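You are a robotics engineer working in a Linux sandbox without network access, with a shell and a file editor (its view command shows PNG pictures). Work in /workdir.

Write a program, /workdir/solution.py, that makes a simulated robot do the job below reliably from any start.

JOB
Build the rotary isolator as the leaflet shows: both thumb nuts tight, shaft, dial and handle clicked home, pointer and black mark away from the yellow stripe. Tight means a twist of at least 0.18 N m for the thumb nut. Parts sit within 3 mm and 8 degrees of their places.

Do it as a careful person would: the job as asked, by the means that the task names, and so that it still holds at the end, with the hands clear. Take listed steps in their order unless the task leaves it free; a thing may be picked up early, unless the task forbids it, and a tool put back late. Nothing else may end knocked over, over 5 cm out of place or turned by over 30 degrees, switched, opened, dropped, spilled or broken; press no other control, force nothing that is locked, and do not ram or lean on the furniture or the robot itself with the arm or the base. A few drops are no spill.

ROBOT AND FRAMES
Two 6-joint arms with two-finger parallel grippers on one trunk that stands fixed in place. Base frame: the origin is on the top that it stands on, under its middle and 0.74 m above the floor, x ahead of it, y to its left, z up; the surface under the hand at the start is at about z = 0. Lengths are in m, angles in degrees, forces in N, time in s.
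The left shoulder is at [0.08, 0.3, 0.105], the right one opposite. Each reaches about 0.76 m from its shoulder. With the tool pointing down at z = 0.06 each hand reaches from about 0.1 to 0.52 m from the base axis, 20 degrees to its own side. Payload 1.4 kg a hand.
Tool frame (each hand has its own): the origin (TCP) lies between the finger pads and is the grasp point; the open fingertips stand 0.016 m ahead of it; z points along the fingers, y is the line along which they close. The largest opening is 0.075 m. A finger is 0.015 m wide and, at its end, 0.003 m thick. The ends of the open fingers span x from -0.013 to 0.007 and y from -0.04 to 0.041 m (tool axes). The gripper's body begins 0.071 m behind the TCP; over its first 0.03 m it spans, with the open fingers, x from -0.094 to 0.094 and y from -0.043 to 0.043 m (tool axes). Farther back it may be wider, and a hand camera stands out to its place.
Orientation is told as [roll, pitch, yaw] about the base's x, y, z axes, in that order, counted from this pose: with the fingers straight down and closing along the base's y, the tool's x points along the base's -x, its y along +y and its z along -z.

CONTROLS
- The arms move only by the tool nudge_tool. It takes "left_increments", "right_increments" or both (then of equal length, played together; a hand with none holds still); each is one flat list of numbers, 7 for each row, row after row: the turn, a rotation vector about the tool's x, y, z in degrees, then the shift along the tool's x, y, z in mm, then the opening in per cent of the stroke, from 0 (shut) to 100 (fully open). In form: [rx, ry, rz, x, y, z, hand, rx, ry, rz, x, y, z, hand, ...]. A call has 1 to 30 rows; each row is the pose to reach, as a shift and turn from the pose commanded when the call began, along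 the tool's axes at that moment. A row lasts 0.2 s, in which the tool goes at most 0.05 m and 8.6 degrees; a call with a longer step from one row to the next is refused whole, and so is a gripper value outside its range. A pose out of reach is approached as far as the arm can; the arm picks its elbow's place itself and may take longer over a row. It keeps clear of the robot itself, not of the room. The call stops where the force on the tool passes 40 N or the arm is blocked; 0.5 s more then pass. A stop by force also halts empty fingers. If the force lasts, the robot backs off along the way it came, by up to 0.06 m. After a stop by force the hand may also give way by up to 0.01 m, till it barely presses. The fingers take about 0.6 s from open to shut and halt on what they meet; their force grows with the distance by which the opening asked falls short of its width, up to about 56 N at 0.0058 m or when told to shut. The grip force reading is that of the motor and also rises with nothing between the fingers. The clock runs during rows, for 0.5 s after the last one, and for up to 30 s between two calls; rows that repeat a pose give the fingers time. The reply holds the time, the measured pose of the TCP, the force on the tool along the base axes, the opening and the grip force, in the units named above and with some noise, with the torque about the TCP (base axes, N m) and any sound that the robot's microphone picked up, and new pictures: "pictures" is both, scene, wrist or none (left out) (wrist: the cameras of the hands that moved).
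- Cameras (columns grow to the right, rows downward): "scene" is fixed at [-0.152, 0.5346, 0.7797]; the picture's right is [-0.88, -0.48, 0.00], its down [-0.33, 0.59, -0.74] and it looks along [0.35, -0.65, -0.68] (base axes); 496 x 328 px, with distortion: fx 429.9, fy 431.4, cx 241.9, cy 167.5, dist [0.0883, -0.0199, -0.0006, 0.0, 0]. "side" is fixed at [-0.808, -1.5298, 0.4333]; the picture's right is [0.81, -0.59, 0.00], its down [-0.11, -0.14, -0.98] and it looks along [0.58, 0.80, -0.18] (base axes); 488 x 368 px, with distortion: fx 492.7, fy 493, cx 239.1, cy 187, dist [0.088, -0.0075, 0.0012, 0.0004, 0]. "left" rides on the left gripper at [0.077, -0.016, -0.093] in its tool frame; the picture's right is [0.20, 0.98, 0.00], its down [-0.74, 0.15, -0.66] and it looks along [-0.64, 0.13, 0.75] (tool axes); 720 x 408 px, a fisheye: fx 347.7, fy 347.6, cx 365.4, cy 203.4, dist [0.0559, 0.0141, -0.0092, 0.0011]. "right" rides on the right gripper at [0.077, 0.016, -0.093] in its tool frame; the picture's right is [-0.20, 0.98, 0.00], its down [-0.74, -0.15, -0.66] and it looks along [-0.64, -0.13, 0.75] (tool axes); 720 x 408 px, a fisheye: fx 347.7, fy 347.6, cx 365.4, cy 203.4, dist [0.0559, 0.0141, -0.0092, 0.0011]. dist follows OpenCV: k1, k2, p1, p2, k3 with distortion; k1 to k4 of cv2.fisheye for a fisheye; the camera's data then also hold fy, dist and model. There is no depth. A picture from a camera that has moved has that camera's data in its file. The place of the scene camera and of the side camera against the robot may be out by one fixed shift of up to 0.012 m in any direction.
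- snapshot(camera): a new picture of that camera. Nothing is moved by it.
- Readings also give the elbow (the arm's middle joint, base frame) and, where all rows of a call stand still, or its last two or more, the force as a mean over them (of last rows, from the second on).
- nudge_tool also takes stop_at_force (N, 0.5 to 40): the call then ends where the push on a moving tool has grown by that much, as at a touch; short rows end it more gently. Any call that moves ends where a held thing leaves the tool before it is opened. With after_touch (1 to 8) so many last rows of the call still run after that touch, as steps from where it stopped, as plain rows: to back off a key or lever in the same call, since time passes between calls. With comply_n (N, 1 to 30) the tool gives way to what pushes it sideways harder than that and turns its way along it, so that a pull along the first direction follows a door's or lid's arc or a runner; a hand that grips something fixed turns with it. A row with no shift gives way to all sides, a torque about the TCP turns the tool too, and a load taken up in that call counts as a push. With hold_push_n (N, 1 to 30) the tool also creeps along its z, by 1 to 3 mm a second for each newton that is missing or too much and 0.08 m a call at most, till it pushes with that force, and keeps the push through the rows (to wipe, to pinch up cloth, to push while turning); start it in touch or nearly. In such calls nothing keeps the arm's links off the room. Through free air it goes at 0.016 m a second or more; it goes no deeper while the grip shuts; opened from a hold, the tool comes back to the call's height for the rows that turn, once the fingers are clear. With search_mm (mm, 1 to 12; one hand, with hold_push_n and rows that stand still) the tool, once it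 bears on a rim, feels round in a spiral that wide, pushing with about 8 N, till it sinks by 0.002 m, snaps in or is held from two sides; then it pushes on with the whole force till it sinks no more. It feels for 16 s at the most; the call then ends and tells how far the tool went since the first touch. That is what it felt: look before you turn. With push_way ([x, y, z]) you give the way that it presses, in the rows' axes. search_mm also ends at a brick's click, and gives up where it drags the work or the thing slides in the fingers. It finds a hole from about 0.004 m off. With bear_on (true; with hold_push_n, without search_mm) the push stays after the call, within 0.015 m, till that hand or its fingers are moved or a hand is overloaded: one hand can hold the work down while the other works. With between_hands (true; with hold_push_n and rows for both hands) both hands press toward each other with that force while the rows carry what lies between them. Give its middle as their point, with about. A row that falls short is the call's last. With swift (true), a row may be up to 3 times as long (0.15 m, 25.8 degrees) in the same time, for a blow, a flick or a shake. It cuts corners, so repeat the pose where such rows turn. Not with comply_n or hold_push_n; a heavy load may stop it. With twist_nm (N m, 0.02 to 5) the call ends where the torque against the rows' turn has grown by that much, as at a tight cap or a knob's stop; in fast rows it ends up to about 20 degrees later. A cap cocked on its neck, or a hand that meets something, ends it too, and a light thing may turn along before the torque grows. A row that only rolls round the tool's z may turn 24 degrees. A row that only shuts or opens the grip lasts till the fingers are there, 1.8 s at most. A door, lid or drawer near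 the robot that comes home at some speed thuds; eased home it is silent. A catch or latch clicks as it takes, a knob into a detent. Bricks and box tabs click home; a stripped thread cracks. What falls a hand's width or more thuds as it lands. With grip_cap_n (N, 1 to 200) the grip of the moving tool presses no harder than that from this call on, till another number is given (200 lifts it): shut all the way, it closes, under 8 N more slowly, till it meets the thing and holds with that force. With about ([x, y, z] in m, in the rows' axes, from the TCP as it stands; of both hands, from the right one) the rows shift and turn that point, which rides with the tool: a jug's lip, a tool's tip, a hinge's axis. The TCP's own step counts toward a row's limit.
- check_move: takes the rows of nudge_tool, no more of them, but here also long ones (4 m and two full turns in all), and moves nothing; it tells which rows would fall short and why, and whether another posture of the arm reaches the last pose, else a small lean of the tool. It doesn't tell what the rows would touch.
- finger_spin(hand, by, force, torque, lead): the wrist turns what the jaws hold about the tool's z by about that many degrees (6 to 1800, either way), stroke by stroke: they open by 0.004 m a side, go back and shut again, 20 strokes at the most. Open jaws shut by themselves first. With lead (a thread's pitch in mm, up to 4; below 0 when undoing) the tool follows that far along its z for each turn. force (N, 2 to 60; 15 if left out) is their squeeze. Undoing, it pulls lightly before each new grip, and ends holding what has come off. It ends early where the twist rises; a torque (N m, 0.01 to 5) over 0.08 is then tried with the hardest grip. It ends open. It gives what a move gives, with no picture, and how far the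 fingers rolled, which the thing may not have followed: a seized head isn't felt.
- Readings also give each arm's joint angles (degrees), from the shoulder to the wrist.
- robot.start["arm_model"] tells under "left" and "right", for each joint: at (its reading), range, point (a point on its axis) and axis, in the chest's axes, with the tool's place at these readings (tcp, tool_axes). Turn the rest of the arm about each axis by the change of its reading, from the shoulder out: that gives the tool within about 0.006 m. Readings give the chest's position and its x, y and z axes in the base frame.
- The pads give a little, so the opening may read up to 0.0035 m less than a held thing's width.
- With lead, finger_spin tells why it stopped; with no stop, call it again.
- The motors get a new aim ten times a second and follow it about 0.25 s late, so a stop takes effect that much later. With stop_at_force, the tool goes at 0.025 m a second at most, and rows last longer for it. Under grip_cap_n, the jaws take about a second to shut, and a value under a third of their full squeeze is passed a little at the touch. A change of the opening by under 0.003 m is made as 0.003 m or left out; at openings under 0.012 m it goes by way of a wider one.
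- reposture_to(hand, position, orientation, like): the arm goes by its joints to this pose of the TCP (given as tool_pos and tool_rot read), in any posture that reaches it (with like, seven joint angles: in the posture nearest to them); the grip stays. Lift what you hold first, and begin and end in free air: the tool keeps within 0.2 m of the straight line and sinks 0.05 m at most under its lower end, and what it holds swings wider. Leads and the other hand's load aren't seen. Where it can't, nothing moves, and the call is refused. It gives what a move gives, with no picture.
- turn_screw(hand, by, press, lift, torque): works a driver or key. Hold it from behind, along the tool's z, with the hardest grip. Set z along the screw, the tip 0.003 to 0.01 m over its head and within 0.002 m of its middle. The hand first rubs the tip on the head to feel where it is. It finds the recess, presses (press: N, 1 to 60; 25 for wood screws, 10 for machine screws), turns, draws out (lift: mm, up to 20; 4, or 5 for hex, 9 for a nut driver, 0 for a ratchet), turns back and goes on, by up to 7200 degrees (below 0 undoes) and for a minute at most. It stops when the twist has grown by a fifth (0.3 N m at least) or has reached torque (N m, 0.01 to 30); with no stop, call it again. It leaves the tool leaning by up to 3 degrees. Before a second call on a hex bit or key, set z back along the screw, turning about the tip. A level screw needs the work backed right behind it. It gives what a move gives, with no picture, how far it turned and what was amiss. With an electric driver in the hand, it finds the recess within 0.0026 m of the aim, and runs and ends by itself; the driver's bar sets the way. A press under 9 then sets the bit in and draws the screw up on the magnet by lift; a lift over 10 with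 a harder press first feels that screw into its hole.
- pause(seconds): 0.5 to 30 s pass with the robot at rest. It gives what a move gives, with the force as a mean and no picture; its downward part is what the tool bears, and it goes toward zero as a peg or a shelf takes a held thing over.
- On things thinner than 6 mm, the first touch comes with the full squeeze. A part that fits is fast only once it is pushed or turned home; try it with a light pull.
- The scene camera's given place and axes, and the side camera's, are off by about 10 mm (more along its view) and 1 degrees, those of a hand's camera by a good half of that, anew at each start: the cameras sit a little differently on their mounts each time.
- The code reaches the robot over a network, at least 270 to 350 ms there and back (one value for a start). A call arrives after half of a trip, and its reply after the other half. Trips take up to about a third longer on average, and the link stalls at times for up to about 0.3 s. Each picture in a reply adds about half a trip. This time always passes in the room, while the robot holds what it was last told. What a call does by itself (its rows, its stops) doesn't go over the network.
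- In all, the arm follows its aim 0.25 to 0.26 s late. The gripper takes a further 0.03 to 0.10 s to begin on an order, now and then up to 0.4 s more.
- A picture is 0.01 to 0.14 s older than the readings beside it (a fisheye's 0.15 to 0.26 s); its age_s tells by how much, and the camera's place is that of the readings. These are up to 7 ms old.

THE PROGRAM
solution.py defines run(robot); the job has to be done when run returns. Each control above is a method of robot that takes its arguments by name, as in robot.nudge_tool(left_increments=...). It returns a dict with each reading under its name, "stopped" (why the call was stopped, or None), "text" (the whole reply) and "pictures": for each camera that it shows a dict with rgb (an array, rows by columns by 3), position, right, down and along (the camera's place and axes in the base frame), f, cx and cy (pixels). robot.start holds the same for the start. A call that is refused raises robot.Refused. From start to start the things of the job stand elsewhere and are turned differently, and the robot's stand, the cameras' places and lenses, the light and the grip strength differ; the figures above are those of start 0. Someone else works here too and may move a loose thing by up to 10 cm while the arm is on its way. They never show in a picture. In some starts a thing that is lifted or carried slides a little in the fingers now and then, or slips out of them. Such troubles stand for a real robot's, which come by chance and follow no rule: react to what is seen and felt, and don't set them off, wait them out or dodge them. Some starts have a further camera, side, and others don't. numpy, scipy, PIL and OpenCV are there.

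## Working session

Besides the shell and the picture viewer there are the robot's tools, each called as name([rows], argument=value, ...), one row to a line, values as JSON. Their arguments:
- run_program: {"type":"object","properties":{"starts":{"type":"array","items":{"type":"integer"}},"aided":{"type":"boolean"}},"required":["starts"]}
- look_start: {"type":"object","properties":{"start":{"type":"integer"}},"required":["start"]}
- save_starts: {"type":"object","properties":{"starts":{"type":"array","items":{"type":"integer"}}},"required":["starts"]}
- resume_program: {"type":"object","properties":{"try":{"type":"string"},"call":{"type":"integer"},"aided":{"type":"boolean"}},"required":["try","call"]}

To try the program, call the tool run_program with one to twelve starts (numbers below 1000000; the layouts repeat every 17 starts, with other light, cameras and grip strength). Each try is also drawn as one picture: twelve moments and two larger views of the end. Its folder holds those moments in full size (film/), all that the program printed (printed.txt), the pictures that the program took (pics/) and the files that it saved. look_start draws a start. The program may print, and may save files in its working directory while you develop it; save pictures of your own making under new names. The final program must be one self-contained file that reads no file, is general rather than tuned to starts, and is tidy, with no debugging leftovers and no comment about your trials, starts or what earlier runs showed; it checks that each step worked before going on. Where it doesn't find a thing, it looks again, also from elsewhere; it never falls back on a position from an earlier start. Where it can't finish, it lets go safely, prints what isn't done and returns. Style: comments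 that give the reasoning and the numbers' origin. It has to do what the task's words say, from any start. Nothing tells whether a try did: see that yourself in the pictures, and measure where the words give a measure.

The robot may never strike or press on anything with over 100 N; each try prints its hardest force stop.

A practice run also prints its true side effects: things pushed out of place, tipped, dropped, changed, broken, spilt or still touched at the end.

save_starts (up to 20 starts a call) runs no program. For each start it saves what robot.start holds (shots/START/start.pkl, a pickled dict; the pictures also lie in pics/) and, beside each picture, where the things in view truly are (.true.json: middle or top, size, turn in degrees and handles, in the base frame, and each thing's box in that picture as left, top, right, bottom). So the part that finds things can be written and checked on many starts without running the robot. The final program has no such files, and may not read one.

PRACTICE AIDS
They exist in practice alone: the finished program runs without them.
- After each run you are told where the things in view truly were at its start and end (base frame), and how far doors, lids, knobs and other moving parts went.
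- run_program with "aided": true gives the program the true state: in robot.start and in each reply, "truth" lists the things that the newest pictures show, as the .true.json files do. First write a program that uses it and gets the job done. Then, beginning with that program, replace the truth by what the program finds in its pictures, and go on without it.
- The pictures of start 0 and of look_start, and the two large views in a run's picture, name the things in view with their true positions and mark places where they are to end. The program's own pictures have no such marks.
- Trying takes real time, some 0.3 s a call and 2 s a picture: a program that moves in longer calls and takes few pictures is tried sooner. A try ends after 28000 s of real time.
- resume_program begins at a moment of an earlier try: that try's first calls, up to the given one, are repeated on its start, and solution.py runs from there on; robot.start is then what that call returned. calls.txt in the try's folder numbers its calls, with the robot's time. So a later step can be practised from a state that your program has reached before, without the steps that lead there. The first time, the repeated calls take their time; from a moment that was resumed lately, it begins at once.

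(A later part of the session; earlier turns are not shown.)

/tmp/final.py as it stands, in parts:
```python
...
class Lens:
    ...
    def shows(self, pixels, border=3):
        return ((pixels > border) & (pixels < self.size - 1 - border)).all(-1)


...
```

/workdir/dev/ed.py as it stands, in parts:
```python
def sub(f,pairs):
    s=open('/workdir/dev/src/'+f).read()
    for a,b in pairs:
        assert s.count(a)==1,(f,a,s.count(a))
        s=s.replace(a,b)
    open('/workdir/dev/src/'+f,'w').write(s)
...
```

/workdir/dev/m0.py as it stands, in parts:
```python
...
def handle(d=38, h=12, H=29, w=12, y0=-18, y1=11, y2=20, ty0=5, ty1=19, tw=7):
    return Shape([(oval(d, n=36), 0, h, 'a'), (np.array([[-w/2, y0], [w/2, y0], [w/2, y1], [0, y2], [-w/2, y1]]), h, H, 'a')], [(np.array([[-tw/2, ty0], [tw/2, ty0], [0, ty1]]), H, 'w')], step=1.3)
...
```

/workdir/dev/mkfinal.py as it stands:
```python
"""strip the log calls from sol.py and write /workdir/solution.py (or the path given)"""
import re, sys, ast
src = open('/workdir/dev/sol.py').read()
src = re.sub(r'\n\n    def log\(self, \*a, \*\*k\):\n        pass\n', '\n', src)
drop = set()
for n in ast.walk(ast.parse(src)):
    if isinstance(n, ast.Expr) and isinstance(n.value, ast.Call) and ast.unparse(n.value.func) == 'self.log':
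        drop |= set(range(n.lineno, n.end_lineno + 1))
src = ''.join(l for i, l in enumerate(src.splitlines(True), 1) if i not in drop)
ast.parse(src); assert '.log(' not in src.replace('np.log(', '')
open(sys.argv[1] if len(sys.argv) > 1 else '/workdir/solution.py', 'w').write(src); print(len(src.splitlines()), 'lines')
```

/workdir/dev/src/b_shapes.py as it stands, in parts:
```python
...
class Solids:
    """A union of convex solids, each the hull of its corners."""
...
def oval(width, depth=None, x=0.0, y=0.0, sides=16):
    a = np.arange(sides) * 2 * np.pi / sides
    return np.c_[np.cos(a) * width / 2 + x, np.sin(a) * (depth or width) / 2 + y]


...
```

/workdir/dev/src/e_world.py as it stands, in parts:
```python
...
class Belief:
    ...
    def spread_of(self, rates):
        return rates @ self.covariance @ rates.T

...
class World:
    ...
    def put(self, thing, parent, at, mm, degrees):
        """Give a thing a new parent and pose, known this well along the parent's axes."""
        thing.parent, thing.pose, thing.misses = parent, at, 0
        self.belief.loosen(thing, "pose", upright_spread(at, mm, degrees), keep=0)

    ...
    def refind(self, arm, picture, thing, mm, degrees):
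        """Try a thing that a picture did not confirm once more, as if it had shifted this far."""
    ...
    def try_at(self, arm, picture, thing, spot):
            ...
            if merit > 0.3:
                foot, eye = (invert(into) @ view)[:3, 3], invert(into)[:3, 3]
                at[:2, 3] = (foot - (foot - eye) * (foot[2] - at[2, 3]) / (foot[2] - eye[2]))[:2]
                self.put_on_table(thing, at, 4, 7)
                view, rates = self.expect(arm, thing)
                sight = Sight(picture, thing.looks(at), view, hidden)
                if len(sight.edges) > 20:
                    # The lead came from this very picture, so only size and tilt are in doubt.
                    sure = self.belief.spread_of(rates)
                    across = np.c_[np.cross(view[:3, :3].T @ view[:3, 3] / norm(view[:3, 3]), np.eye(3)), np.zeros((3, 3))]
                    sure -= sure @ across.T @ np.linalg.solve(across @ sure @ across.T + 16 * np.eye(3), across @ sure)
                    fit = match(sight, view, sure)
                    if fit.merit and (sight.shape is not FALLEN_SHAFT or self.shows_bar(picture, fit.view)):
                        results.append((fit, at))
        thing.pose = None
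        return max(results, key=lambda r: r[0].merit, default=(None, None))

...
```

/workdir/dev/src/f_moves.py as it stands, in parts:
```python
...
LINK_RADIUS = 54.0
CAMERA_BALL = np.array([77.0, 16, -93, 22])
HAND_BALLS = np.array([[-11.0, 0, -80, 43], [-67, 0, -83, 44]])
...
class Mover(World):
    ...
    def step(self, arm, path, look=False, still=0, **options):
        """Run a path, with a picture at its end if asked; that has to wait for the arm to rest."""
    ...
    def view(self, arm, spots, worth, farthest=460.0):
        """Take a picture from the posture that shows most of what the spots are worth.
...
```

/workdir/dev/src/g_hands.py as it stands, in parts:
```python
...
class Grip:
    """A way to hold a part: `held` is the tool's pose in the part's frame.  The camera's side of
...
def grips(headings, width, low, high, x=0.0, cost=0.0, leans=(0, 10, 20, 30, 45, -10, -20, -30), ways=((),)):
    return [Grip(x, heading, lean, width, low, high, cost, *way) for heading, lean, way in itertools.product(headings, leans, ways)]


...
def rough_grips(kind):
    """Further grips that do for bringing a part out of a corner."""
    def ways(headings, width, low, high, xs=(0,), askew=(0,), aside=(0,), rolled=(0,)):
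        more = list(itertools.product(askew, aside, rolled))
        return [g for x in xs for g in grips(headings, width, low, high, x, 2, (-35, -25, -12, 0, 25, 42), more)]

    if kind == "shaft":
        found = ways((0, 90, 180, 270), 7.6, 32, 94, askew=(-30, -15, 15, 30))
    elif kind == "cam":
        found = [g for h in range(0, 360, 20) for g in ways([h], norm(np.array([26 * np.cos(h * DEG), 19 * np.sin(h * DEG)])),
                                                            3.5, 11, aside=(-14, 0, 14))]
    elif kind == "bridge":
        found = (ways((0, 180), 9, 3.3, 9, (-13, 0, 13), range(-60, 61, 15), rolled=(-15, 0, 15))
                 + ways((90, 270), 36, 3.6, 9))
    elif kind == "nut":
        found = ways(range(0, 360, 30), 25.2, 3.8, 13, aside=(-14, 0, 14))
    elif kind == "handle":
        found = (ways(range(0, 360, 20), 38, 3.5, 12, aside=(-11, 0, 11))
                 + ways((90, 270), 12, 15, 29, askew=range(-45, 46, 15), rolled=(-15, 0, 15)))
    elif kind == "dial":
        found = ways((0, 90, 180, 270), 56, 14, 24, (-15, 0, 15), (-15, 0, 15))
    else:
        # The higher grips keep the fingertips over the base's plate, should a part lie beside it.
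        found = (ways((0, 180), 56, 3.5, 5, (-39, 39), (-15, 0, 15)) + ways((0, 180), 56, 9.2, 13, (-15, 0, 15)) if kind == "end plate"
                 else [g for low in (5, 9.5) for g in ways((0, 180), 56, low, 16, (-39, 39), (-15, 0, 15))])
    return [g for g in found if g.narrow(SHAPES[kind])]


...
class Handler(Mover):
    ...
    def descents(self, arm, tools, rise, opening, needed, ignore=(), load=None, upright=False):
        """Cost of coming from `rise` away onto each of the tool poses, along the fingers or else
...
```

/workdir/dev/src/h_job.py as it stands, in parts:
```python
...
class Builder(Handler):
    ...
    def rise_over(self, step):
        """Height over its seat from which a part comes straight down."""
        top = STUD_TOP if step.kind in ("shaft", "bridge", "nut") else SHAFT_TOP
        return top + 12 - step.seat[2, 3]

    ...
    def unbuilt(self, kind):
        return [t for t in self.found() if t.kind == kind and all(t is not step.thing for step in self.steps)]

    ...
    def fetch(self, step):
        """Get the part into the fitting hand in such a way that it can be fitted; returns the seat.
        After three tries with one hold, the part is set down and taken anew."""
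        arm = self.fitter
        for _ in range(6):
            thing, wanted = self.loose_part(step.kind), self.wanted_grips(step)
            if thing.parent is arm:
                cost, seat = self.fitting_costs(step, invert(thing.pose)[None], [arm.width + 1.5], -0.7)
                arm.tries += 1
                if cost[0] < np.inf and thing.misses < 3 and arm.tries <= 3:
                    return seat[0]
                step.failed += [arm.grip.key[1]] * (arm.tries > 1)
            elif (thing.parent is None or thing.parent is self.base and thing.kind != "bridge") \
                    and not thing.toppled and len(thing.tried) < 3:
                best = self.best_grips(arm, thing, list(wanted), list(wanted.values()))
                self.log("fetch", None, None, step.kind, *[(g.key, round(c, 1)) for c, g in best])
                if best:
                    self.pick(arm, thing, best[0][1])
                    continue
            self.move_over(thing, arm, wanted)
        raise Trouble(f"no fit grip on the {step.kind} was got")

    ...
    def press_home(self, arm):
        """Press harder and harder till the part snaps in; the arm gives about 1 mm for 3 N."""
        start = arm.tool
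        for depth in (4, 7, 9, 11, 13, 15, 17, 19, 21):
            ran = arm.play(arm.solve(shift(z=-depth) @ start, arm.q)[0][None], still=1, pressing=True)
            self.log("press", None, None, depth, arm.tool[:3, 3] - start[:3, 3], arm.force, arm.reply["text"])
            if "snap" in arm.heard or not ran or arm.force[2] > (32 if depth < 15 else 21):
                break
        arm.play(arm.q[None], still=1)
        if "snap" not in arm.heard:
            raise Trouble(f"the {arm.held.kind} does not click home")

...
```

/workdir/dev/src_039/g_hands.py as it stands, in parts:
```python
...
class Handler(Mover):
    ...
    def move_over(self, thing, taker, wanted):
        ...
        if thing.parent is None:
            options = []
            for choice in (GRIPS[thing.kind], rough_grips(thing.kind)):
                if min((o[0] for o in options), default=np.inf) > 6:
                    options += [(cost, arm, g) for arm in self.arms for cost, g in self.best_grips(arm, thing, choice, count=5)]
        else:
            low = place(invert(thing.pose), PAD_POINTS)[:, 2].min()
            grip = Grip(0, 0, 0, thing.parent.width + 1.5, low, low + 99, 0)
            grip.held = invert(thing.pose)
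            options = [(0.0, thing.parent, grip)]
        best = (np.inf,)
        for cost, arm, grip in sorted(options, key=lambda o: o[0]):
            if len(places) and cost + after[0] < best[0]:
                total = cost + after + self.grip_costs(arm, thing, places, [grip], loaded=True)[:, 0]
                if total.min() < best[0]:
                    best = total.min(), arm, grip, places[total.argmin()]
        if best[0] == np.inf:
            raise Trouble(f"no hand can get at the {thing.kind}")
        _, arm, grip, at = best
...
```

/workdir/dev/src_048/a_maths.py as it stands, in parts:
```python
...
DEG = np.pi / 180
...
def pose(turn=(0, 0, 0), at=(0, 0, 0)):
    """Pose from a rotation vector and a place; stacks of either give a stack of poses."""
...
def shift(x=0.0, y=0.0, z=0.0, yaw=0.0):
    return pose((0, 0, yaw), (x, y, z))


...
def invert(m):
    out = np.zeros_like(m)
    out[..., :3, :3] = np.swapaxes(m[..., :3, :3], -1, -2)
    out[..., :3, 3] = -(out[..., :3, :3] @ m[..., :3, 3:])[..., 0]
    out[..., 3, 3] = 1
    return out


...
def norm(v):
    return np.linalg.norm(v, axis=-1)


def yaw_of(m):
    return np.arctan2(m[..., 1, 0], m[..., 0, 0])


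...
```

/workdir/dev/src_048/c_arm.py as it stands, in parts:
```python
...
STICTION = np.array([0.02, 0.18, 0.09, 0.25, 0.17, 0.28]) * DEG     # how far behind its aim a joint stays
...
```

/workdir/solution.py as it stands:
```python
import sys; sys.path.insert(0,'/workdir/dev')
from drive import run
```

```bash
cd /workdir/runs; for d in 050_start124 050_start125; do echo == $d; n=$(grep -n "CHECKPOINT e" $d/dev.txt | cut -d: -f1); tail -n +$n $d/dev.txt | grep -E "^(LAY|lay|FOUND|UP|TROUBLE|move|shut|held|PIC)|  (new )?(nut|cam) .*r=1[0-9][0-9] |new (nut|cam).* 1\.[0-9]+ " | cut -c1-120 | awk '/^PIC/ {p=$2; next} {print p, $0}'; done
```

```text
== 050_start124
15   nut            r m=0.76 e=0.82 b=0.76 k=0.61 n=122 r=166 1.52 1.0
16   nut            r m=0.76 e=0.81 b=0.77 k=0.61 n=132 r=191 2.56 1.0
16   nut            r m=0.75 e=0.77 b=0.79 k=0.63 n=124 r=146 3.0 1.0
16 shut  23.9 53.8
17   nut            r m=0.67 e=0.78 b=0.62 k=0.49 n=88 r=132 1.96 0.7
17   nut            r m=0.81 e=0.84 b=0.85 k=0.68 n=131 r=198 7.18 1.0
17 held  [   6.57   -0.08   18.22   -0.41 -141.98   -0.23]
17 LAY nut (0, 180, 38, 0, 0, 0) 4.389411045975659 0
18   nut            r m=0.82 e=0.76 b=0.96 k=0.77 n=86 r=132 0.44 0.68
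18   nut            r m=0.85 e=0.85 b=0.94 k=0.75 n=122 r=167 7.72 1.0
18   cam            r m=0.76 e=0.85 b=0.57 k=0.82 n=150 r=174 3.8 1.0
18 held  [   6.56   -0.09   18.27   -0.3  -141.85   -0.15]
18 held  [   6.56   -0.09   18.27   -0.3  -141.85   -0.15]
18 held  [   6.56   -0.09   18.27   -0.3  -141.85   -0.15]
19   nut            r m=0.84 e=0.79 b=0.97 k=0.77 n=122 r=171 7.84 1.0
19   nut            r m=0.44 e=0.36 b=0.56 k=0.45 n=124 r=156 10.98 1.0
19   cam            r m=0.73 e=0.84 b=0.55 k=0.74 n=148 r=181 2.04 1.0
19   nut            r m=0.42 e=0.29 b=0.60 k=0.48 n=127 r=156 0.73 1.0
19 lay: the nut is no longer where it was seen
35   new nut        r m=0.68 e=0.81 b=0.59 k=0.48 n=121 r=255 1.1 [ 394. -313.    0.]
35 FOUND nut -0.001960136720750459
35 move  nut right (1.5, 0, 20, 0, 0, 0) 4.02 [ 424. -265.] -83.83
36   nut            r m=0.69 e=0.77 b=0.66 k=0.53 n=117 r=157 1.77 1.0
36   nut            r m=0.73 e=0.71 b=0.81 k=0.65 n=122 r=168 2.02 1.0
36   cam            r m=0.88 e=0.86 b=0.87 k=0.94 n=150 r=163 2.15 1.0
37   nut            r m=0.71 e=0.79 b=0.68 k=0.54 n=117 r=142 1.82 1.0
37   nut            r m=0.73 e=0.73 b=0.79 k=0.63 n=122 r=154 0.96 1.0
37   cam            r m=0.88 e=0.86 b=0.88 k=0.94 n=150 r=148 2.34 1.0
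37 TROUBLE  the fingers don't get down round the nut
37 move  nut right (1.5, 180, -20, 0, 0, 0) 4.52 [ 307. -418.] -25.96
38   nut            r m=0.65 e=0.91 b=0.43 k=0.34 n=117 r=195 3.7 1.0
38   nut            r m=0.73 e=0.81 b=0.71 k=0.57 n=131 r=163 5.11 1.0
38   cam            r m=0.71 e=0.84 b=0.50 k=0.69 n=146 r=192 1.6 0.97
39   nut            r m=0.71 e=0.92 b=0.56 k=0.45 n=93 r=183 1.87 0.76
39   nut            r m=0.72 e=0.70 b=0.80 k=0.64 n=136 r=145 2.03 1.0
39   cam            r m=0.73 e=0.90 b=0.44 k=0.75 n=123 r=177 1.3 0.82
39 shut  23.1 53.9
40   nut            r m=0.75 e=0.67 b=0.91 k=0.73 n=84 r=129 0.87 0.62
40   nut            r m=0.67 e=0.91 b=0.47 k=0.38 n=122 r=185 22.59 1.0
40   cam            r m=0.73 e=0.87 b=0.47 k=0.77 n=150 r=180 7.22 1.0
40 held  [   5.96    0.51   14.28  -13.87 -110.53    6.26]
41   nut            r m=0.74 e=0.61 b=0.95 k=0.76 n=85 r=130 0.21 0.62
41   cam            r m=0.82 e=0.85 b=0.81 k=0.77 n=137 r=170 5.21 0.9
41 held  [   5.81    0.45   14.49  -14.26 -110.41    6.36]
41 held  [   5.81    0.45   14.49  -14.26 -110.41    6.36]
42   nut            r m=0.80 e=0.82 b=0.85 k=0.68 n=122 r=149 11.22 1.0
42   cam            r m=0.80 e=0.82 b=0.80 k=0.75 n=141 r=171 6.26 0.93
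42 UP nut [ 301.66 -417.01   -0.04] 0.9999999944010524
43   nut            r m=0.47 e=0.75 b=0.20 k=0.16 n=124 r=199 1.49 1.0
43   cam            r m=0.76 e=0.79 b=0.72 k=0.73 n=119 r=162 6.7 0.79
43   cam            r m=0.87 e=0.90 b=0.77 k=0.98 n=150 r=119 4.92 1.0
44   nut            r m=0.47 e=0.75 b=0.21 k=0.17 n=127 r=187 1.88 1.0
44   cam            r m=0.75 e=0.76 b=0.81 k=0.65 n=96 r=145 4.39 0.64
44   cam            r m=0.86 e=0.89 b=0.74 k=0.98 n=150 r=104 4.42 1.0
44 shut  24.8 54.2
45   cam            r m=0.78 e=0.71 b=0.92 k=0.73 n=113 r=131 2.67 0.75
45   nut            r m=0.45 e=0.76 b=0.16 k=0.13 n=125 r=190 0.96 1.0
45   cam            r m=0.87 e=0.90 b=0.75 k=0.99 n=150 r=109 5.85 1.0
45 held  [   8.14    0.     18.93   -0.21 -142.85   -0.12]
45 LAY cam (0, 180, 38, 0, 0, 0) 5.125108076566567 3
46   cam            r m=0.81 e=0.79 b=0.90 k=0.72 n=113 r=131 1.63 0.75
46 held  [   8.31    0.     18.78   -0.21 -142.43   -0.2 ]
46 held  [   8.31    0.     18.78   -0.21 -142.43   -0.2 ]
47   cam            r m=0.21 e=0.24 b=0.19 k=0.16 n=127 r=154 20.45 0.85
47   cam            r m=0.51 e=0.29 b=0.79 k=0.63 n=100 r=152 9.84 0.67
47 lay: the cam is no longer where it was seen
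49   new cam        l m=0.66 e=0.67 b=0.98 k=0.17 n=146 r=273 1.09 [226.  92.   0.]
50   new nut        r m=0.74 e=0.91 b=0.63 k=0.50 n=122 r=350 1.17 [ 301. -418.    0.]
50 FOUND cam 0.9999999999374409
50 UP cam [225.59  92.83   0.  ] 0.9999999999374409
== 050_start125
15   nut            r m=0.75 e=0.72 b=0.86 k=0.69 n=124 r=167 10.31 1.0
16   nut            r m=0.74 e=0.66 b=0.90 k=0.72 n=124 r=145 2.89 1.0
16 shut  24.7 53.1
17   nut            r m=0.81 e=0.81 b=0.88 k=0.71 n=93 r=132 2.73 0.72
17 held  [   7.9    -0.25   20.21  105.04 -105.58  -36.54]
17 LAY nut (0, 270, 38, 0, 0, 0) 3.838321674918596 0
18   nut            r m=0.82 e=0.85 b=0.85 k=0.68 n=93 r=132 0.49 0.72
18 held  [   7.99   -0.25   20.11  104.94 -105.64  -36.55]
18 held  [   7.99   -0.25   20.11  104.94 -105.64  -36.55]
19   nut            r m=0.50 e=0.40 b=0.64 k=0.51 n=120 r=159 11.08 0.94
19   nut            r m=0.50 e=0.40 b=0.64 k=0.51 n=120 r=159 2.84 0.94
19 lay: the nut is no longer where it was seen
20   new nut        r m=0.66 e=0.81 b=0.54 k=0.43 n=146 r=328 1.08 [ 373. -166.    0.]
20 FOUND nut -0.006012299555072199
20 move  nut right (1.5, 180, -20, 0, 0, 0) 4.01 [367. -82.] 13.8
21   nut            r m=0.73 e=0.77 b=0.76 k=0.60 n=131 r=164 2.66 1.0
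22   nut            r m=0.70 e=0.73 b=0.74 k=0.59 n=136 r=145 1.7 1.0
22 shut  23.3 52.8
23   nut            r m=0.76 e=0.65 b=0.94 k=0.75 n=88 r=131 1.03 0.67
23 held  [   5.16   -0.52   15.25  -12.44 -110.82    9.32]
24   nut            r m=0.75 e=0.63 b=0.95 k=0.76 n=87 r=131 2.33 0.64
24 held  [   4.77   -0.36   15.8   -13.1  -110.63    9.07]
24 held  [   4.77   -0.36   15.8   -13.1  -110.63    9.07]
25   nut            r m=0.78 e=0.77 b=0.86 k=0.69 n=122 r=150 8.05 1.0
25 UP nut [360.68 -84.16  -0.05] 0.9999999975540553
26   cam            r m=0.82 e=0.84 b=0.90 k=0.63 n=150 r=164 7.02 1.0
27   cam            r m=0.79 e=0.79 b=0.88 k=0.67 n=150 r=143 2.49 1.0
27 shut  24.8 52.8
28   cam            r m=0.71 e=0.82 b=0.66 k=0.53 n=114 r=131 1.58 0.76
28 held  [   8.11   -0.03   19.14   -0.62 -142.1    -0.36]
28 LAY cam (0, 180, 38, 0, 0, 0) 3.815903708040943 3
29   cam            r m=0.78 e=0.74 b=0.89 k=0.71 n=116 r=131 2.35 0.77
29   cam            r m=0.89 e=0.91 b=0.86 k=0.91 n=148 r=167 5.22 1.0
29 held  [   8.32   -0.07   18.9    -0.5  -141.92   -0.42]
29 held  [   8.32   -0.07   18.9    -0.5  -141.92   -0.42]
30   cam            r m=0.90 e=0.91 b=0.87 k=0.92 n=148 r=167 1.86 1.0
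30   cam            r m=0.45 e=0.41 b=0.70 k=0.16 n=150 r=154 10.81 1.0
30   cam            r m=0.43 e=0.45 b=0.67 k=0.03 n=150 r=154 2.24 1.0
30 lay: the cam is no longer where it was seen
31   new cam        r m=0.74 e=0.79 b=0.76 k=0.61 n=124 r=342 1.17 [ 295. -316.    0.]
31 FOUND cam 0.04646753085374811
31 move  cam right (0, 0, 20, 0, 0, 0) 4.66 [ 274. -436.] 62.2
32   cam            r m=0.73 e=0.85 b=0.46 k=0.81 n=150 r=179 1.2 1.0
32   cam            r m=0.52 e=0.68 b=0.59 k=0.00 n=110 r=167 4.46 0.73
33   cam            r m=0.76 e=0.85 b=0.55 k=0.84 n=150 r=165 0.87 1.0
33   cam            r m=0.73 e=0.92 b=0.39 k=0.75 n=150 r=194 1.65 1.0
33 TROUBLE  the cam is no longer where it was seen
34   new cam        r m=0.72 e=0.80 b=0.70 k=0.56 n=124 r=309 1.15 [ 298. -316.    0.]
34 move  cam right (0, 0, 28, 0, 0, 0) 6.12 [ 280. -358.] 100.55
35   cam            r m=0.72 e=0.88 b=0.37 k=0.84 n=150 r=180 0.97 1.0
35 TROUBLE  the cam is no longer where it was seen
36   new cam        r m=0.82 e=0.80 b=0.92 k=0.74 n=152 r=333 1.25 [ 301. -319.    0.]
36 move  cam right (0, 180, -20, 0, 0, 0) 3.69 [ 313. -349.] 33.21
37   cam            r m=0.87 e=0.85 b=0.87 k=0.93 n=148 r=177 1.38 1.0
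37   cam            r m=0.78 e=0.71 b=0.93 k=0.74 n=122 r=161 1.36 1.0
38   cam            r m=0.83 e=0.85 b=0.72 k=0.95 n=148 r=164 1.87 1.0
38   cam            r m=0.78 e=0.70 b=0.94 k=0.75 n=122 r=146 0.65 1.0
38 shut  25.1 52.8
39   cam            r m=0.80 e=0.78 b=0.89 k=0.71 n=80 r=131 0.15 0.66
39   cam            r m=0.90 e=0.89 b=0.90 k=0.95 n=148 r=168 2.35 1.0
39 held  [   2.83    0.18   14.47    2.57 -109.18   -1.78]
40   cam            r m=0.80 e=0.76 b=0.90 k=0.72 n=82 r=131 0.17 0.67
40 held  [   2.85    0.22   14.43    3.29 -109.27   -2.23]
40 held  [   2.85    0.22   14.43    3.29 -109.27   -2.23]
41   cam            r m=0.82 e=0.78 b=0.94 k=0.73 n=152 r=161 4.68 1.0
42 UP cam [ 316.   -345.39    0.08] 0.9999999965720922
```

```bash
cd /workdir/dev; python mkfinal.py /tmp/final.py; cat src/a_maths.py src/c_arm.py; python -m pyflakes /tmp/final.py 2>&1 | head; awk 'length > 130' /tmp/final.py | wc -l;  awk 'length > 120' /tmp/final.py | wc -l
```

```text
2513 lines
"""Build the rotary isolator of the leaflet."""
import copy
import functools
import itertools

import cv2
import numpy as np
from scipy.spatial import ConvexHull, cKDTree
from scipy.spatial.transform import Rotation

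# Lengths are millimetres and angles radians; the robot's units are met only at its calls.
DEG = np.pi / 180
UP = np.array([0.0, 0.0, 1.0])
FINGERS_DOWN = np.diag([-1.0, 1.0, -1.0])       # the tool's axes at roll = pitch = yaw = 0
LOT = 250                                       # poses that are worked on at once


# --------------------------------------------------------------------------- poses (4 x 4)

def pose(turn=(0, 0, 0), at=(0, 0, 0)):
    """Pose from a rotation vector and a place; stacks of either give a stack of poses."""
    turn, at = np.broadcast_arrays(np.asarray(turn, float), np.asarray(at, float))
    out = np.zeros(turn.shape[:-1] + (4, 4))
    out[..., :3, :3] = Rotation.from_rotvec(turn.reshape(-1, 3).copy()).as_matrix().reshape(turn.shape + (3,))
    out[..., :3, 3], out[..., 3, 3] = at, 1
    return out


def frame(axes, at):
    """Pose from three nearly square axes (columns) and a place."""
    u, _, v = np.linalg.svd(axes)
    out = pose(at=at)
    out[:3, :3] = u @ v
    return out


def shift(x=0.0, y=0.0, z=0.0, yaw=0.0):
    return pose((0, 0, yaw), (x, y, z))


def twist(v):
    """Pose from six numbers: shift, then rotation vector."""
    return pose(v[..., 3:], v[..., :3])


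def untwist(m):
    turn = Rotation.from_matrix(m[..., :3, :3].reshape(-1, 3, 3)).as_rotvec()
    return np.concatenate([m[..., :3, 3], turn.reshape(m.shape[:-2] + (3,))], -1)


def invert(m):
    out = np.zeros_like(m)
    out[..., :3, :3] = np.swapaxes(m[..., :3, :3], -1, -2)
    out[..., :3, 3] = -(out[..., :3, :3] @ m[..., :3, 3:])[..., 0]
    out[..., 3, 3] = 1
    return out


def place(m, points):
    """The points carried by a pose, or by each of a stack of poses."""
    return points @ np.swapaxes(m[..., :3, :3], -1, -2) + m[..., None, :3, 3]


def skew(a):
    return np.array([[0, -a[2], a[1]], [a[2], 0, -a[0]], [-a[1], a[0], 0.0]])


def adjoint(m):
    """Turns a small twist in the frame m into the same motion told in m's parent."""
    r = m[:3, :3]
    return np.block([[r, skew(m[:3, 3]) @ r], [np.zeros((3, 3)), r]])


def norm(v):
    return np.linalg.norm(v, axis=-1)


def yaw_of(m):
    return np.arctan2(m[..., 1, 0], m[..., 0, 0])


def wrap(angle, period=2 * np.pi):
    return (angle + period / 2) % period - period / 2


def rod_distance(points, a, b):
    """Distance of the points from the stretch between a and b; stacks of all three will do."""
    way, points = (b - a)[..., None, :], points - a[..., None, :]
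    share = (points * way).sum(-1, keepdims=True) / (way * way).sum(-1, keepdims=True)
    return norm(points - share.clip(0, 1) * way)


def in_lots(function, stack, size=LOT):
    """A function of a long stack, worked out lot by lot to spare memory."""
    return np.concatenate([function(stack[i:i + size]) for i in range(0, len(stack), size)])


def spreads(mm, degrees):
    """Six standard deviations of a pose; each argument is one number or three."""
    return np.r_[np.ones(3) * mm, np.ones(3) * degrees * DEG]


# --------------------------------------------------------------------------- arms

JOINTS = [0, 1, 3, 4, 5, 6]                     # the third of the seven readings is no joint
ROW_MM, ROW_TURN = 36.0, 7.5 * DEG              # a row may take 50 mm and 8.6 degrees
JOINT_MARGIN = 1.5 * DEG
GIVE = 0.3                                      # mm that the links bend for a newton on the tool
STICTION = np.array([0.02, 0.18, 0.09, 0.25, 0.17, 0.28]) * DEG     # how far behind its aim a joint stays


class Arm:
    """One arm: its kinematics, what has been learnt of their errors, and its calls.

    `q` always means joint angles as the motors read them.  The true joints differ from them by
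    offsets and by sag under gravity, and the arm's foot is shifted and tilted: these are its 6, 4
    and 6 `errors`.  `rest` is what that model leaves over near the present posture, and `mount`
    is the true place of the camera on the hand."""

    def __init__(self, robot, side):
        self.robot, self.side = robot, side
        start, model = robot.start, robot.start["arm_model"][side]
        chest = frame(np.array(start["chest axes"]).T, np.array(start["chest position"]) * 1000)
        self.home = np.array(model["at"])[JOINTS] * DEG
        self.low, self.high = (np.array(model["range"])[JOINTS] * DEG + [JOINT_MARGIN, -JOINT_MARGIN]).T
        self.pivots = place(chest, np.array(model["point"])[JOINTS] * 1000)
        self.axes = np.array(model["axis"])[JOINTS] @ chest[:3, :3].T
        self.axes /= norm(self.axes)[:, None]
        self.home_tool = chest @ frame(np.array(model["tool_axes"]).T, np.array(model["tcp"]) * 1000)
        self.shoulder = self.pivots[0] * [1, 1, 0]
        self.errors, self.rest = np.zeros(16), pose()
        self.command, self.held, self.width, self.slack, self.heard = 100.0, None, 0.0, np.zeros(6), ""
        self.grip, self.tries = None, 0         # of the part held, and how often it was tried to fit it
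        self.note(start)
        camera = start["pictures"][side]
        axes = np.c_[camera["right"], camera["down"], camera["along"]]
        self.mount = invert(self.read) @ frame(axes, np.array(camera["position"]) * 1000)
        self.lens, self.finger_fits, self.sure_looks = Lens(camera), 0, 0
        self.q_looked, self.force_looked = self.q, self.force

    # ---- kinematics; all of it takes stacks of postures

    def chain(self, q):
        """Tool pose, joint pivots and joint axes at these angles."""
        angle = np.asarray(q) - self.home
        m = np.broadcast_to(np.eye(4), angle.shape[:-1] + (4, 4))
        pivots, axes = [], []
        for i, (pivot, axis) in enumerate(zip(self.pivots, self.axes)):
            pivots.append(m[..., :3, :3] @ pivot + m[..., :3, 3])
            axes.append(m[..., :3, :3] @ axis)
            k = np.zeros((4, 4))
            k[:3, :3], k[:3, 3] = skew(axis), np.cross(pivot, axis)
            a = angle[..., i, None, None]
            m = m @ (np.eye(4) + np.sin(a) * k + (1 - np.cos(a)) * (k @ k))
        return m @ self.home_tool, np.stack(pivots, -2), np.stack(axes, -2)

    def loads(self, q):
        """Rough gravity torques (N m) on joints 2 to 5, for links of 0.7 to 1.3 kg."""
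        tool, pivots, axes = self.chain(q)
        weights = [((pivots[..., 1, :] + pivots[..., 2, :]) / 2, 0.013, 1),
                   ((pivots[..., 2, :] + pivots[..., 3, :]) / 2, 0.010, 2),
                   (pivots[..., 4, :], 0.007, 3), ((pivots[..., 5, :] + tool[..., :3, 3]) / 2, 0.007, 5)]
        return np.stack([sum(w * (np.cross(UP, c - pivots[..., j, :]) * axes[..., j, :]).sum(-1)
                             for c, w, link in weights if link >= j) for j in range(1, 5)], -1)

    def true_joints(self, q):
        out = q + self.errors[:6]
        out[..., 1:5] += self.errors[6:10] * self.loads(q)
        return out

    @property
    def foot(self):
        return pose(at=self.shoulder) @ twist(self.errors[10:]) @ pose(at=-self.shoulder)

    def tool_at(self, q):
        return self.foot @ self.chain(self.true_joints(q))[0] @ self.rest

    def sensitivity(self):
        """How the true tool pose (a twist in its own frame) depends on `errors`."""
        tool, pivots, axes = self.chain(self.true_joints(self.q))
        rates = np.c_[np.cross(axes, tool[:3, 3] - pivots) @ tool[:3, :3], axes @ tool[:3, :3]].T
        return np.c_[rates, rates[:, 1:5] * self.loads(self.q), adjoint(invert(tool) @ pose(at=self.shoulder))]

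    def descend_on(self, goals, q, rounds, low=-np.inf, high=np.inf, turn_weight=200.0):
        """Damped Newton steps on the plain chain; returns the angles and what is still missing."""
        weight = np.r_[1, 1, 1, [turn_weight] * 3]
        for _ in range(rounds):
            tool, pivots, axes = self.chain(q)
            miss = untwist(goals @ invert(tool))
            miss[..., :3] = goals[..., :3, 3] - tool[..., :3, 3]
            miss *= weight
            if np.abs(miss).max() < 0.02:
                break
            rates = np.concatenate([np.cross(axes, tool[..., None, :3, 3] - pivots), axes], -1) * weight
            pull = (rates @ miss[..., None])[..., 0]
            rates = rates * ~((q <= low) & (pull < 0) | (q >= high) & (pull > 0))[..., None]
            normal = rates @ np.swapaxes(rates, -1, -2) + 10 * np.eye(6)
            step = np.linalg.solve(normal, rates @ miss[..., None])[..., 0]
            q = np.clip(q + step * np.minimum(1, 0.5 / (np.abs(step).max(-1, keepdims=True) + 1e-9)), low, high)
        return q, norm(miss)

    def solve(self, goals, seed=None, turn_weight=200.0):
        """Angles that bring the true tool to the goals, and whether they get there."""
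        goals = invert(self.foot) @ goals @ invert(self.rest)
        if seed is None:
            wrist = place(goals, np.array([[-43.0, 0, -150]]))[..., 0, :] - self.shoulder
            q = np.broadcast_to(self.home, goals.shape[:-2] + (6,)).copy()
            bearing, mirror = np.arctan2(wrist[..., 1], wrist[..., 0]), np.sign(self.axes[0, 2])
            q[..., 0] = mirror * bearing
            q[..., 5] = mirror * wrap(bearing - np.arctan2(-goals[..., 0, 1], goals[..., 1, 1]))
            q = self.descend_on(goals, q, 8)[0]
        else:
            q = np.broadcast_to(seed, goals.shape[:-2] + (6,))
        for rounds in (6, 3):
            off = self.true_joints(q) - q
            q, miss = self.descend_on(goals, np.clip(q, self.low, self.high) + off, rounds,
                                      self.low + off, self.high + off, turn_weight)
            q = q - off
        return q, miss < 0.5

    def approach(self, goals, seed=None):
        """The same, but with a joint at its limit the tool may lean by up to 4 degrees."""
        q, reached = self.solve(goals, seed)
        return (q, reached) if reached.all() else self.solve(goals, q, turn_weight=7.0)

    @property
    def tool(self):
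        return self.tool_at(self.q)

    @property
    def bears(self):
        """Whether the tool rests on something; in free air the force reads up to 3 N."""
        return self.force[2] > 5

    # ---- calls

    def note(self, reply):
        """Take over the readings of a reply."""
        def get(name):
            return np.array(reply[f"{self.side}_{name}"], float)

        turn = Rotation.from_euler("xyz", get("tool_rot"), degrees=True).as_matrix()
        self.read = frame(turn @ FINGERS_DOWN, get("tool_pos") * 1000)
        # The pose is told more finely than the angles, so these are refined to match it.
        self.q = self.descend_on(self.read, get("joint angles")[JOINTS] * DEG, 4)[0]
        self.aim = self.read
        self.opening, self.force = float(get("width")) * 1000, get("contact_force")
        self.reply = reply
        self.heard += " ".join(line for line in reply.get("text", "").splitlines() if "heard" in line)

    def rows(self, poses):
        steps = untwist(invert(self.aim) @ poses)
        for last, turn in zip(steps[:, 3:], steps[1:, 3:]):
            if norm(turn - last) > np.pi:       # go on past half a turn rather than flip over
                turn *= 1 - 2 * np.pi / norm(turn)
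        return np.c_[steps[:, 3:] / DEG, steps[:, :3], np.full(len(steps), self.command)]

    def play(self, path, still=0, picture=False, pressing=False, opening=None, at_row=None, **options):
        """Run through the postures, a row each, then stand for `still` rows.  The fingers go to
        the `opening`, if any, `at_row` or else at the end.  Returns whether all rows ran.  Rows count
        from the pose last commanded, which is taken to be the one measured: that works off
        friction and sag.  Only while `pressing` do the two differ."""
        poses, before = self.chain(np.vstack([path] + [path[-1:]] * still))[0], self.q
        commands = np.full(len(poses), self.command)
        if opening is not None:
            commands[len(path) if at_row is None else at_row:] = min(100.0, 100 * opening / STROKE)
        while len(poses):
            # Rotation vectors stretch as they grow; a new call begins before a step gets too long.
            rows = self.rows(poses[:30])
            far = norm(np.diff(rows[:, :3], axis=0, prepend=0)) > (25 if options.get("swift") else 8.5)
            count = max(1, far.argmax()) if far.any() else len(far)
            rows[:count, 6], self.command = commands[:count], commands[count - 1]
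            now, poses, commands = poses[:count], poses[count:], commands[count:]
            arguments = {f"{self.side}_increments": rows[:count].round(3).ravel().tolist(), **options}
            if picture and not len(poses):
                arguments["pictures"] = "wrist"
            self.note(self.robot.nudge_tool(**arguments))
            if self.reply["stopped"]:
                return False
            if pressing or len(poses):
                self.aim = now[-1]
        moved = np.abs(self.q - before) > 0.04 * DEG
        last = path[-1] - (path[-2] if len(path) > 1 else before)
        self.slack = np.where(moved, np.sign(last) * STICTION, (self.slack + path[-1] - before).clip(-STICTION, STICTION))
        return True

    def eased(self, q):
        """What to ask for so that the joints, with their friction, stop at q."""
        way = q - self.q
        return q + (np.abs(way) > 0.04 * DEG) * (np.sign(way) * STICTION - self.slack)

    def between(self, a, b, pace=1.0):
        """Postures from a (left out) to b, evenly spaced and no more than a row apart."""
        fine = self.chain(np.linspace(a, b, 9))[0]
        steps = untwist(invert(fine[:-1]) @ fine[1:])
        rows = 8 * max(norm(steps[:, :3]).max() / ROW_MM, norm(steps[:, 3:]).max() / ROW_TURN) / pace
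        return np.linspace(a, b, int(rows) + 2)[1:]

    def line(self, goal, step):
        """Postures on the straight way of the true tool to the goal, or None if out of reach."""
        tool = self.tool
        way = untwist(invert(tool) @ goal)
        count = int(max(norm(way[:3]) / step, norm(way[3:]) / ROW_TURN)) + 1
        path, reached = self.approach(tool @ twist(np.linspace(0 * way, way, count + 1)[1:]), self.q)
        return path if reached.all() else None
python3.13: No module named pyflakes
3
15
```

```bash
cd /workdir/dev; cat > /tmp/unused.py <<'EOF'
import ast, re, collections
src=open('/tmp/final.py').read(); tree=ast.parse(src)
names=collections.Counter(re.findall(r'[A-Za-z_]\w*', re.sub(r'#.*', '', src)))
for n in ast.walk(tree):
    if isinstance(n,(ast.FunctionDef,ast.ClassDef)) and names[n.name]<2: print('unused def', n.name)
    if isinstance(n,ast.FunctionDef):
        st={m.id for m in ast.walk(n) if isinstance(m,ast.Name) and isinstance(m.ctx,ast.Store)}|{a.arg for a in n.args.args}
        ld={m.id for m in ast.walk(n) if isinstance(m,ast.Name) and isinstance(m.ctx,ast.Load)}
        if st-ld-{'_','self'}: print(n.name, st-ld-{'_','self'})
st={m.attr for m in ast.walk(tree) if isinstance(m,ast.Attribute) and isinstance(m.ctx,ast.Store)}
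ld={m.attr for m in ast.walk(tree) if isinstance(m,ast.Attribute) and isinstance(m.ctx,ast.Load)}
print('attrs never read', st-ld)
g={t.id for n in tree.body if isinstance(n,ast.Assign) for x in n.targets for t in ast.walk(x) if isinstance(t,ast.Name)}
print('globals unused',[x for x in g if names[x]<2])
EOF
python /tmp/unused.py; awk 'length > 120 {print FILENAME":"FNR": "$0}' src/*.py | grep -v "self.log" | cut -c1-190
```

```text
edges_seen_from {'eye'}
skin_seen_from {'eye'}
attrs never read set()
globals unused []
src/b_shapes.py:235: LEAFLET = Solids([[(s * x, y, z) for s in (-1, 1) for x, y, z in ((210, 0, 0), (210, 194, 0), (230, 194, 283), (230, 155, 283))]])
src/c_arm.py:184:         self.slack = np.where(moved, np.sign(last) * STICTION, (self.slack + path[-1] - before).clip(-STICTION, STICTION))
src/e_world.py:383:         rows, columns = np.nonzero((merit == cv2.dilate(merit, np.ones((int(size), int(size))))) & (merit > 0.2) & shown)
src/e_world.py:439:                     across = np.c_[np.cross(view[:3, :3].T @ view[:3, 3] / norm(view[:3, 3]), np.eye(3)), np.zeros((3, 3))]
src/e_world.py:484:         stands = [oval(width, sides=8) + at[:2] for a in self.arms for at, width in ((a.shoulder, 300), (a.home_tool[:3, 3], 120))]
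src/f_moves.py:82:         balls = np.vstack([CAMERA_BALL * [1, -np.sign(arm.shoulder[1]), 1, 1], HAND_BALLS, finger, finger * [1, -1, 1, 1]])
src/f_moves.py:111:         gaps += [theirs.query(hand[:, ::4])[0].min(1) - LINK_RADIUS - 10, theirs.query(limbs)[0].min(1) - 2 * LINK_RADIUS - 10]
src/g_hands.py:43:     return [Grip(x, heading, lean, width, low, high, cost, *way) for heading, lean, way in itertools.product(headings, leans, ways)]
src/g_hands.py:56:     "bridge": grips((90, 270), 36, 4.1, 9) + grips((90, 270), 36, 4.1, 9, leans=(25, 35, 40)) + grips((0, 180), 9, 4.1, 9),
src/g_hands.py:74:         found = [g for h in range(0, 360, 20) for g in ways([h], norm(np.array([26 * np.cos(h * DEG), 19 * np.sin(h * DEG)])),
src/g_hands.py:88:         found = (ways((0, 180), 56, 3.5, 5, (-39, 39), (-15, 0, 15)) + ways((0, 180), 56, 9.2, 13, (-15, 0, 15)) if kind == "end plate"
src/g_hands.py:377:                 grip.held, grip.lands = invert(thing.pose), thing.parent.grip.lands @ pose(tip * DEG * thing.pose[1, :3])
src/h_job.py:55:         costs = self.descents(self.fitter, goals, self.rise_over(step), openings, needed, self.unbuilt(step.kind), upright=True)
src/h_job.py:121:         return any(t.parent is self.base for t in self.fits) or self.refind(arm, picture, self.base, (4, 4, 0), (0, 0, 4))
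src/i_nuts.py:76:         self.put(nut, self.base, shift(*nut.pose[:2, 3], height, yaw_of(nut.pose) - turned), (0.1, 0.1, 0.4), (0.3, 0.3, 8))
```

```bash
cd /workdir/dev; cat > /tmp/e.py <<'EOF'
from ed import *
sub('a_maths.py', [('"""Build the rotary isolator of the leaflet."""', '''"""Build the rotary isolator as its leaflet shows.

The leaflet's order is: shaft into the base; the brown, the black and the grey deck, each with a
cam and a bridge; end plate; two thumb nuts; dial; handle.

The fits leave a millimetre or less, while the arms' readings are degrees off.  So every picture
of a hand camera is matched with models of the parts, and one Kalman filter learns from these
matches where the parts are, how a part sits in the fingers, and what the arms' errors are.
Moves are planned against that chart.  Each step is checked, by the fingers' opening, a picture,
a click or the twist, and after a mishap the part is looked for and the step is taken anew.
"""''')])
sub('b_shapes.py', [('''LEAFLET = Solids([[(s * x, y, z) for s in (-1, 1) for x, y, z in ((210, 0, 0), (210, 194, 0), (230, 194, 283), (230, 155, 283))]])''',
'''LEAFLET = Solids([[(s * x, y, z) for s in (-1, 1)
                   for x, y, z in ((210, 0, 0), (210, 194, 0), (230, 194, 283), (230, 155, 283))]])''')])
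sub('c_arm.py', [('''        self.slack = np.where(moved, np.sign(last) * STICTION, (self.slack + path[-1] - before).clip(-STICTION, STICTION))
''', '''        wound_up = (self.slack + path[-1] - before).clip(-STICTION, STICTION)
        self.slack = np.where(moved, np.sign(last) * STICTION, wound_up)
''')])
sub('e_world.py', [
('''        rows, columns = np.nonzero((merit == cv2.dilate(merit, np.ones((int(size), int(size))))) & (merit > 0.2) & shown)
''', '''        peaks = merit == cv2.dilate(merit, np.ones((int(size), int(size))))
        rows, columns = np.nonzero(peaks & (merit > 0.2) & shown)
'''),
('''                    sure = self.belief.spread_of(rates)
                    across = np.c_[np.cross(view[:3, :3].T @ view[:3, 3] / norm(view[:3, 3]), np.eye(3)), np.zeros((3, 3))]
''', '''                    sure, ray = self.belief.spread_of(rates), view[:3, :3].T @ view[:3, 3] / norm(view[:3, 3])
                    across = np.c_[np.cross(ray, np.eye(3)), np.zeros((3, 3))]
'''),
('''        stands = [oval(width, sides=8) + at[:2] for a in self.arms for at, width in ((a.shoulder, 300), (a.home_tool[:3, 3], 120))]
''', '''        stands = [oval(width, sides=8) + at[:2] for a in self.arms
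                  for at, width in ((a.shoulder, 300), (a.home_tool[:3, 3], 120))]
''')])
sub('f_moves.py', [
('''        balls = np.vstack([CAMERA_BALL * [1, -np.sign(arm.shoulder[1]), 1, 1], HAND_BALLS, finger, finger * [1, -1, 1, 1]])
''', '''        camera = CAMERA_BALL * [1, -np.sign(arm.shoulder[1]), 1, 1]
        balls = np.vstack([camera, HAND_BALLS, finger, finger * [1, -1, 1, 1]])
'''),
('''        gaps += [theirs.query(hand[:, ::4])[0].min(1) - LINK_RADIUS - 10, theirs.query(limbs)[0].min(1) - 2 * LINK_RADIUS - 10]
''', '''        gaps += [theirs.query(hand[:, ::4])[0].min(1) - LINK_RADIUS - 10,
                 theirs.query(limbs)[0].min(1) - 2 * LINK_RADIUS - 10]
''')])
sub('g_hands.py', [
('''    return [Grip(x, heading, lean, width, low, high, cost, *way) for heading, lean, way in itertools.product(headings, leans, ways)]
''', '''    return [Grip(x, heading, lean, width, low, high, cost, *way)
            for heading, lean, way in itertools.product(headings, leans, ways)]
'''),
('''grips((90, 270), 36, 4.1, 9, leans=(25, 35, 40)) + grips((0, 180), 9, 4.1, 9),''', '''grips((90, 270), 36, 4.1, 9, leans=(25, 35, 40))
    + grips((0, 180), 9, 4.1, 9),'''),
('''        found = [g for h in range(0, 360, 20) for g in ways([h], norm(np.array([26 * np.cos(h * DEG), 19 * np.sin(h * DEG)])),
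                                                            3.5, 11, aside=(-14, 0, 14))]
''', '''        widths = {h: np.hypot(26 * np.cos(h * DEG), 19 * np.sin(h * DEG)) for h in range(0, 360, 20)}
        found = [g for h, width in widths.items() for g in ways([h], width, 3.5, 11, aside=(-14, 0, 14))]
'''),
('''    else:
        # The higher grips keep the fingertips over the base's plate, should a part lie beside it.
        found = (ways((0, 180), 56, 3.5, 5, (-39, 39), (-15, 0, 15)) + ways((0, 180), 56, 9.2, 13, (-15, 0, 15)) if kind == "end plate"
                 else [g for low in (5, 9.5) for g in ways((0, 180), 56, low, 16, (-39, 39), (-15, 0, 15))])
''', '''    elif kind == "end plate":
        # The higher grips keep the fingertips over the base's plate, should a part lie beside it.
        found = ways((0, 180), 56, 3.5, 5, (-39, 39), (-15, 0, 15)) + ways((0, 180), 56, 9.2, 13, (-15, 0, 15))
    else:
        found = [g for low in (5, 9.5) for g in ways((0, 180), 56, low, 16, (-39, 39), (-15, 0, 15))]
'''),
('''                grip.held, grip.lands = invert(thing.pose), thing.parent.grip.lands @ pose(tip * DEG * thing.pose[1, :3])
''', '''                grip.held = invert(thing.pose)
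                grip.lands = thing.parent.grip.lands @ pose(tip * DEG * thing.pose[1, :3])
''')])
sub('h_job.py', [
('''        costs = self.descents(self.fitter, goals, self.rise_over(step), openings, needed, self.unbuilt(step.kind), upright=True)
''', '''        costs = self.descents(self.fitter, goals, self.rise_over(step), openings, needed,
                              self.unbuilt(step.kind), upright=True)
'''),
('''        return any(t.parent is self.base for t in self.fits) or self.refind(arm, picture, self.base, (4, 4, 0), (0, 0, 4))
''', '''        built_on = any(t.parent is self.base for t in self.fits)
        return built_on or self.refind(arm, picture, self.base, (4, 4, 0), (0, 0, 4))
'''),
('''            if thing.parent is arm:
                cost, seat''', '''            takable = thing.parent is None or thing.parent is self.base and thing.kind != "bridge"
            if thing.parent is arm:
                cost, seat'''),
('''            elif (thing.parent is None or thing.parent is self.base and thing.kind != "bridge") \\
                    and not thing.toppled and len(thing.tried) < 3:
''', '''            elif takable and not thing.toppled and len(thing.tried) < 3:
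'''),
('''        """Press harder and harder till the part snaps in; the arm gives about 1 mm for 3 N."""''',
 '''        """Press harder and harder till the part snaps in, which takes 13 to 23 N.  The arm gives
        about 1 mm for 3 N, and more where it is stretched out; only then is it aimed past 15 mm."""'''),
])
sub('i_nuts.py', [
('''        self.put(nut, self.base, shift(*nut.pose[:2, 3], height, yaw_of(nut.pose) - turned), (0.1, 0.1, 0.4), (0.3, 0.3, 8))
''', '''        at = shift(*nut.pose[:2, 3], height, yaw_of(nut.pose) - turned)
        self.put(nut, self.base, at, (0.1, 0.1, 0.4), (0.3, 0.3, 8))
''')])
EOF
PYTHONPATH=. python /tmp/e.py && time bash fk.sh 028_start30 028_start32 027_start27 028_start46; python mkfinal.py /tmp/final.py; python /tmp/unused.py
```

```text
156 MB 028_start32 22 38 20 22 37 20 22 24 21 33 25 99 105 22 23 | 535 calls 182 pics 3432 rows 29 s
158 MB 028_start30 22 25 33 21 39 20 22 25 21 33 26 95 94 21 24 | 523 calls 177 pics 3458 rows 34 s
158 MB 027_start27 22 25 20 23 25 20 22 24 31 22 24 99 96 23 23 | 501 calls 169 pics 3261 rows 27 s
152 MB 028_start46 22 24 20 22 25 20 21 37 20 21 24 95 97 21 22 | 493 calls 168 pics 3068 rows 27 s
2537 lines
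edges_seen_from {'eye'}
skin_seen_from {'eye'}
attrs never read set()
globals unused []
real	1m1.758s
user	1m57.236s
sys	0m0.524s
```

```bash
cd /workdir/dev; cp ../solution.py stub.py; echo '{}' > cfg.json; python mkfinal.py; cp ../solution.py final_051.py; cp -r src src_051; grep -n "open(\|import " ../solution.py | head
```

```text
2537 lines
12:import copy
13:import functools
14:import itertools
16:import cv2
17:import numpy as np
18:from scipy.spatial import ConvexHull, cKDTree
19:from scipy.spatial.transform import Rotation
```

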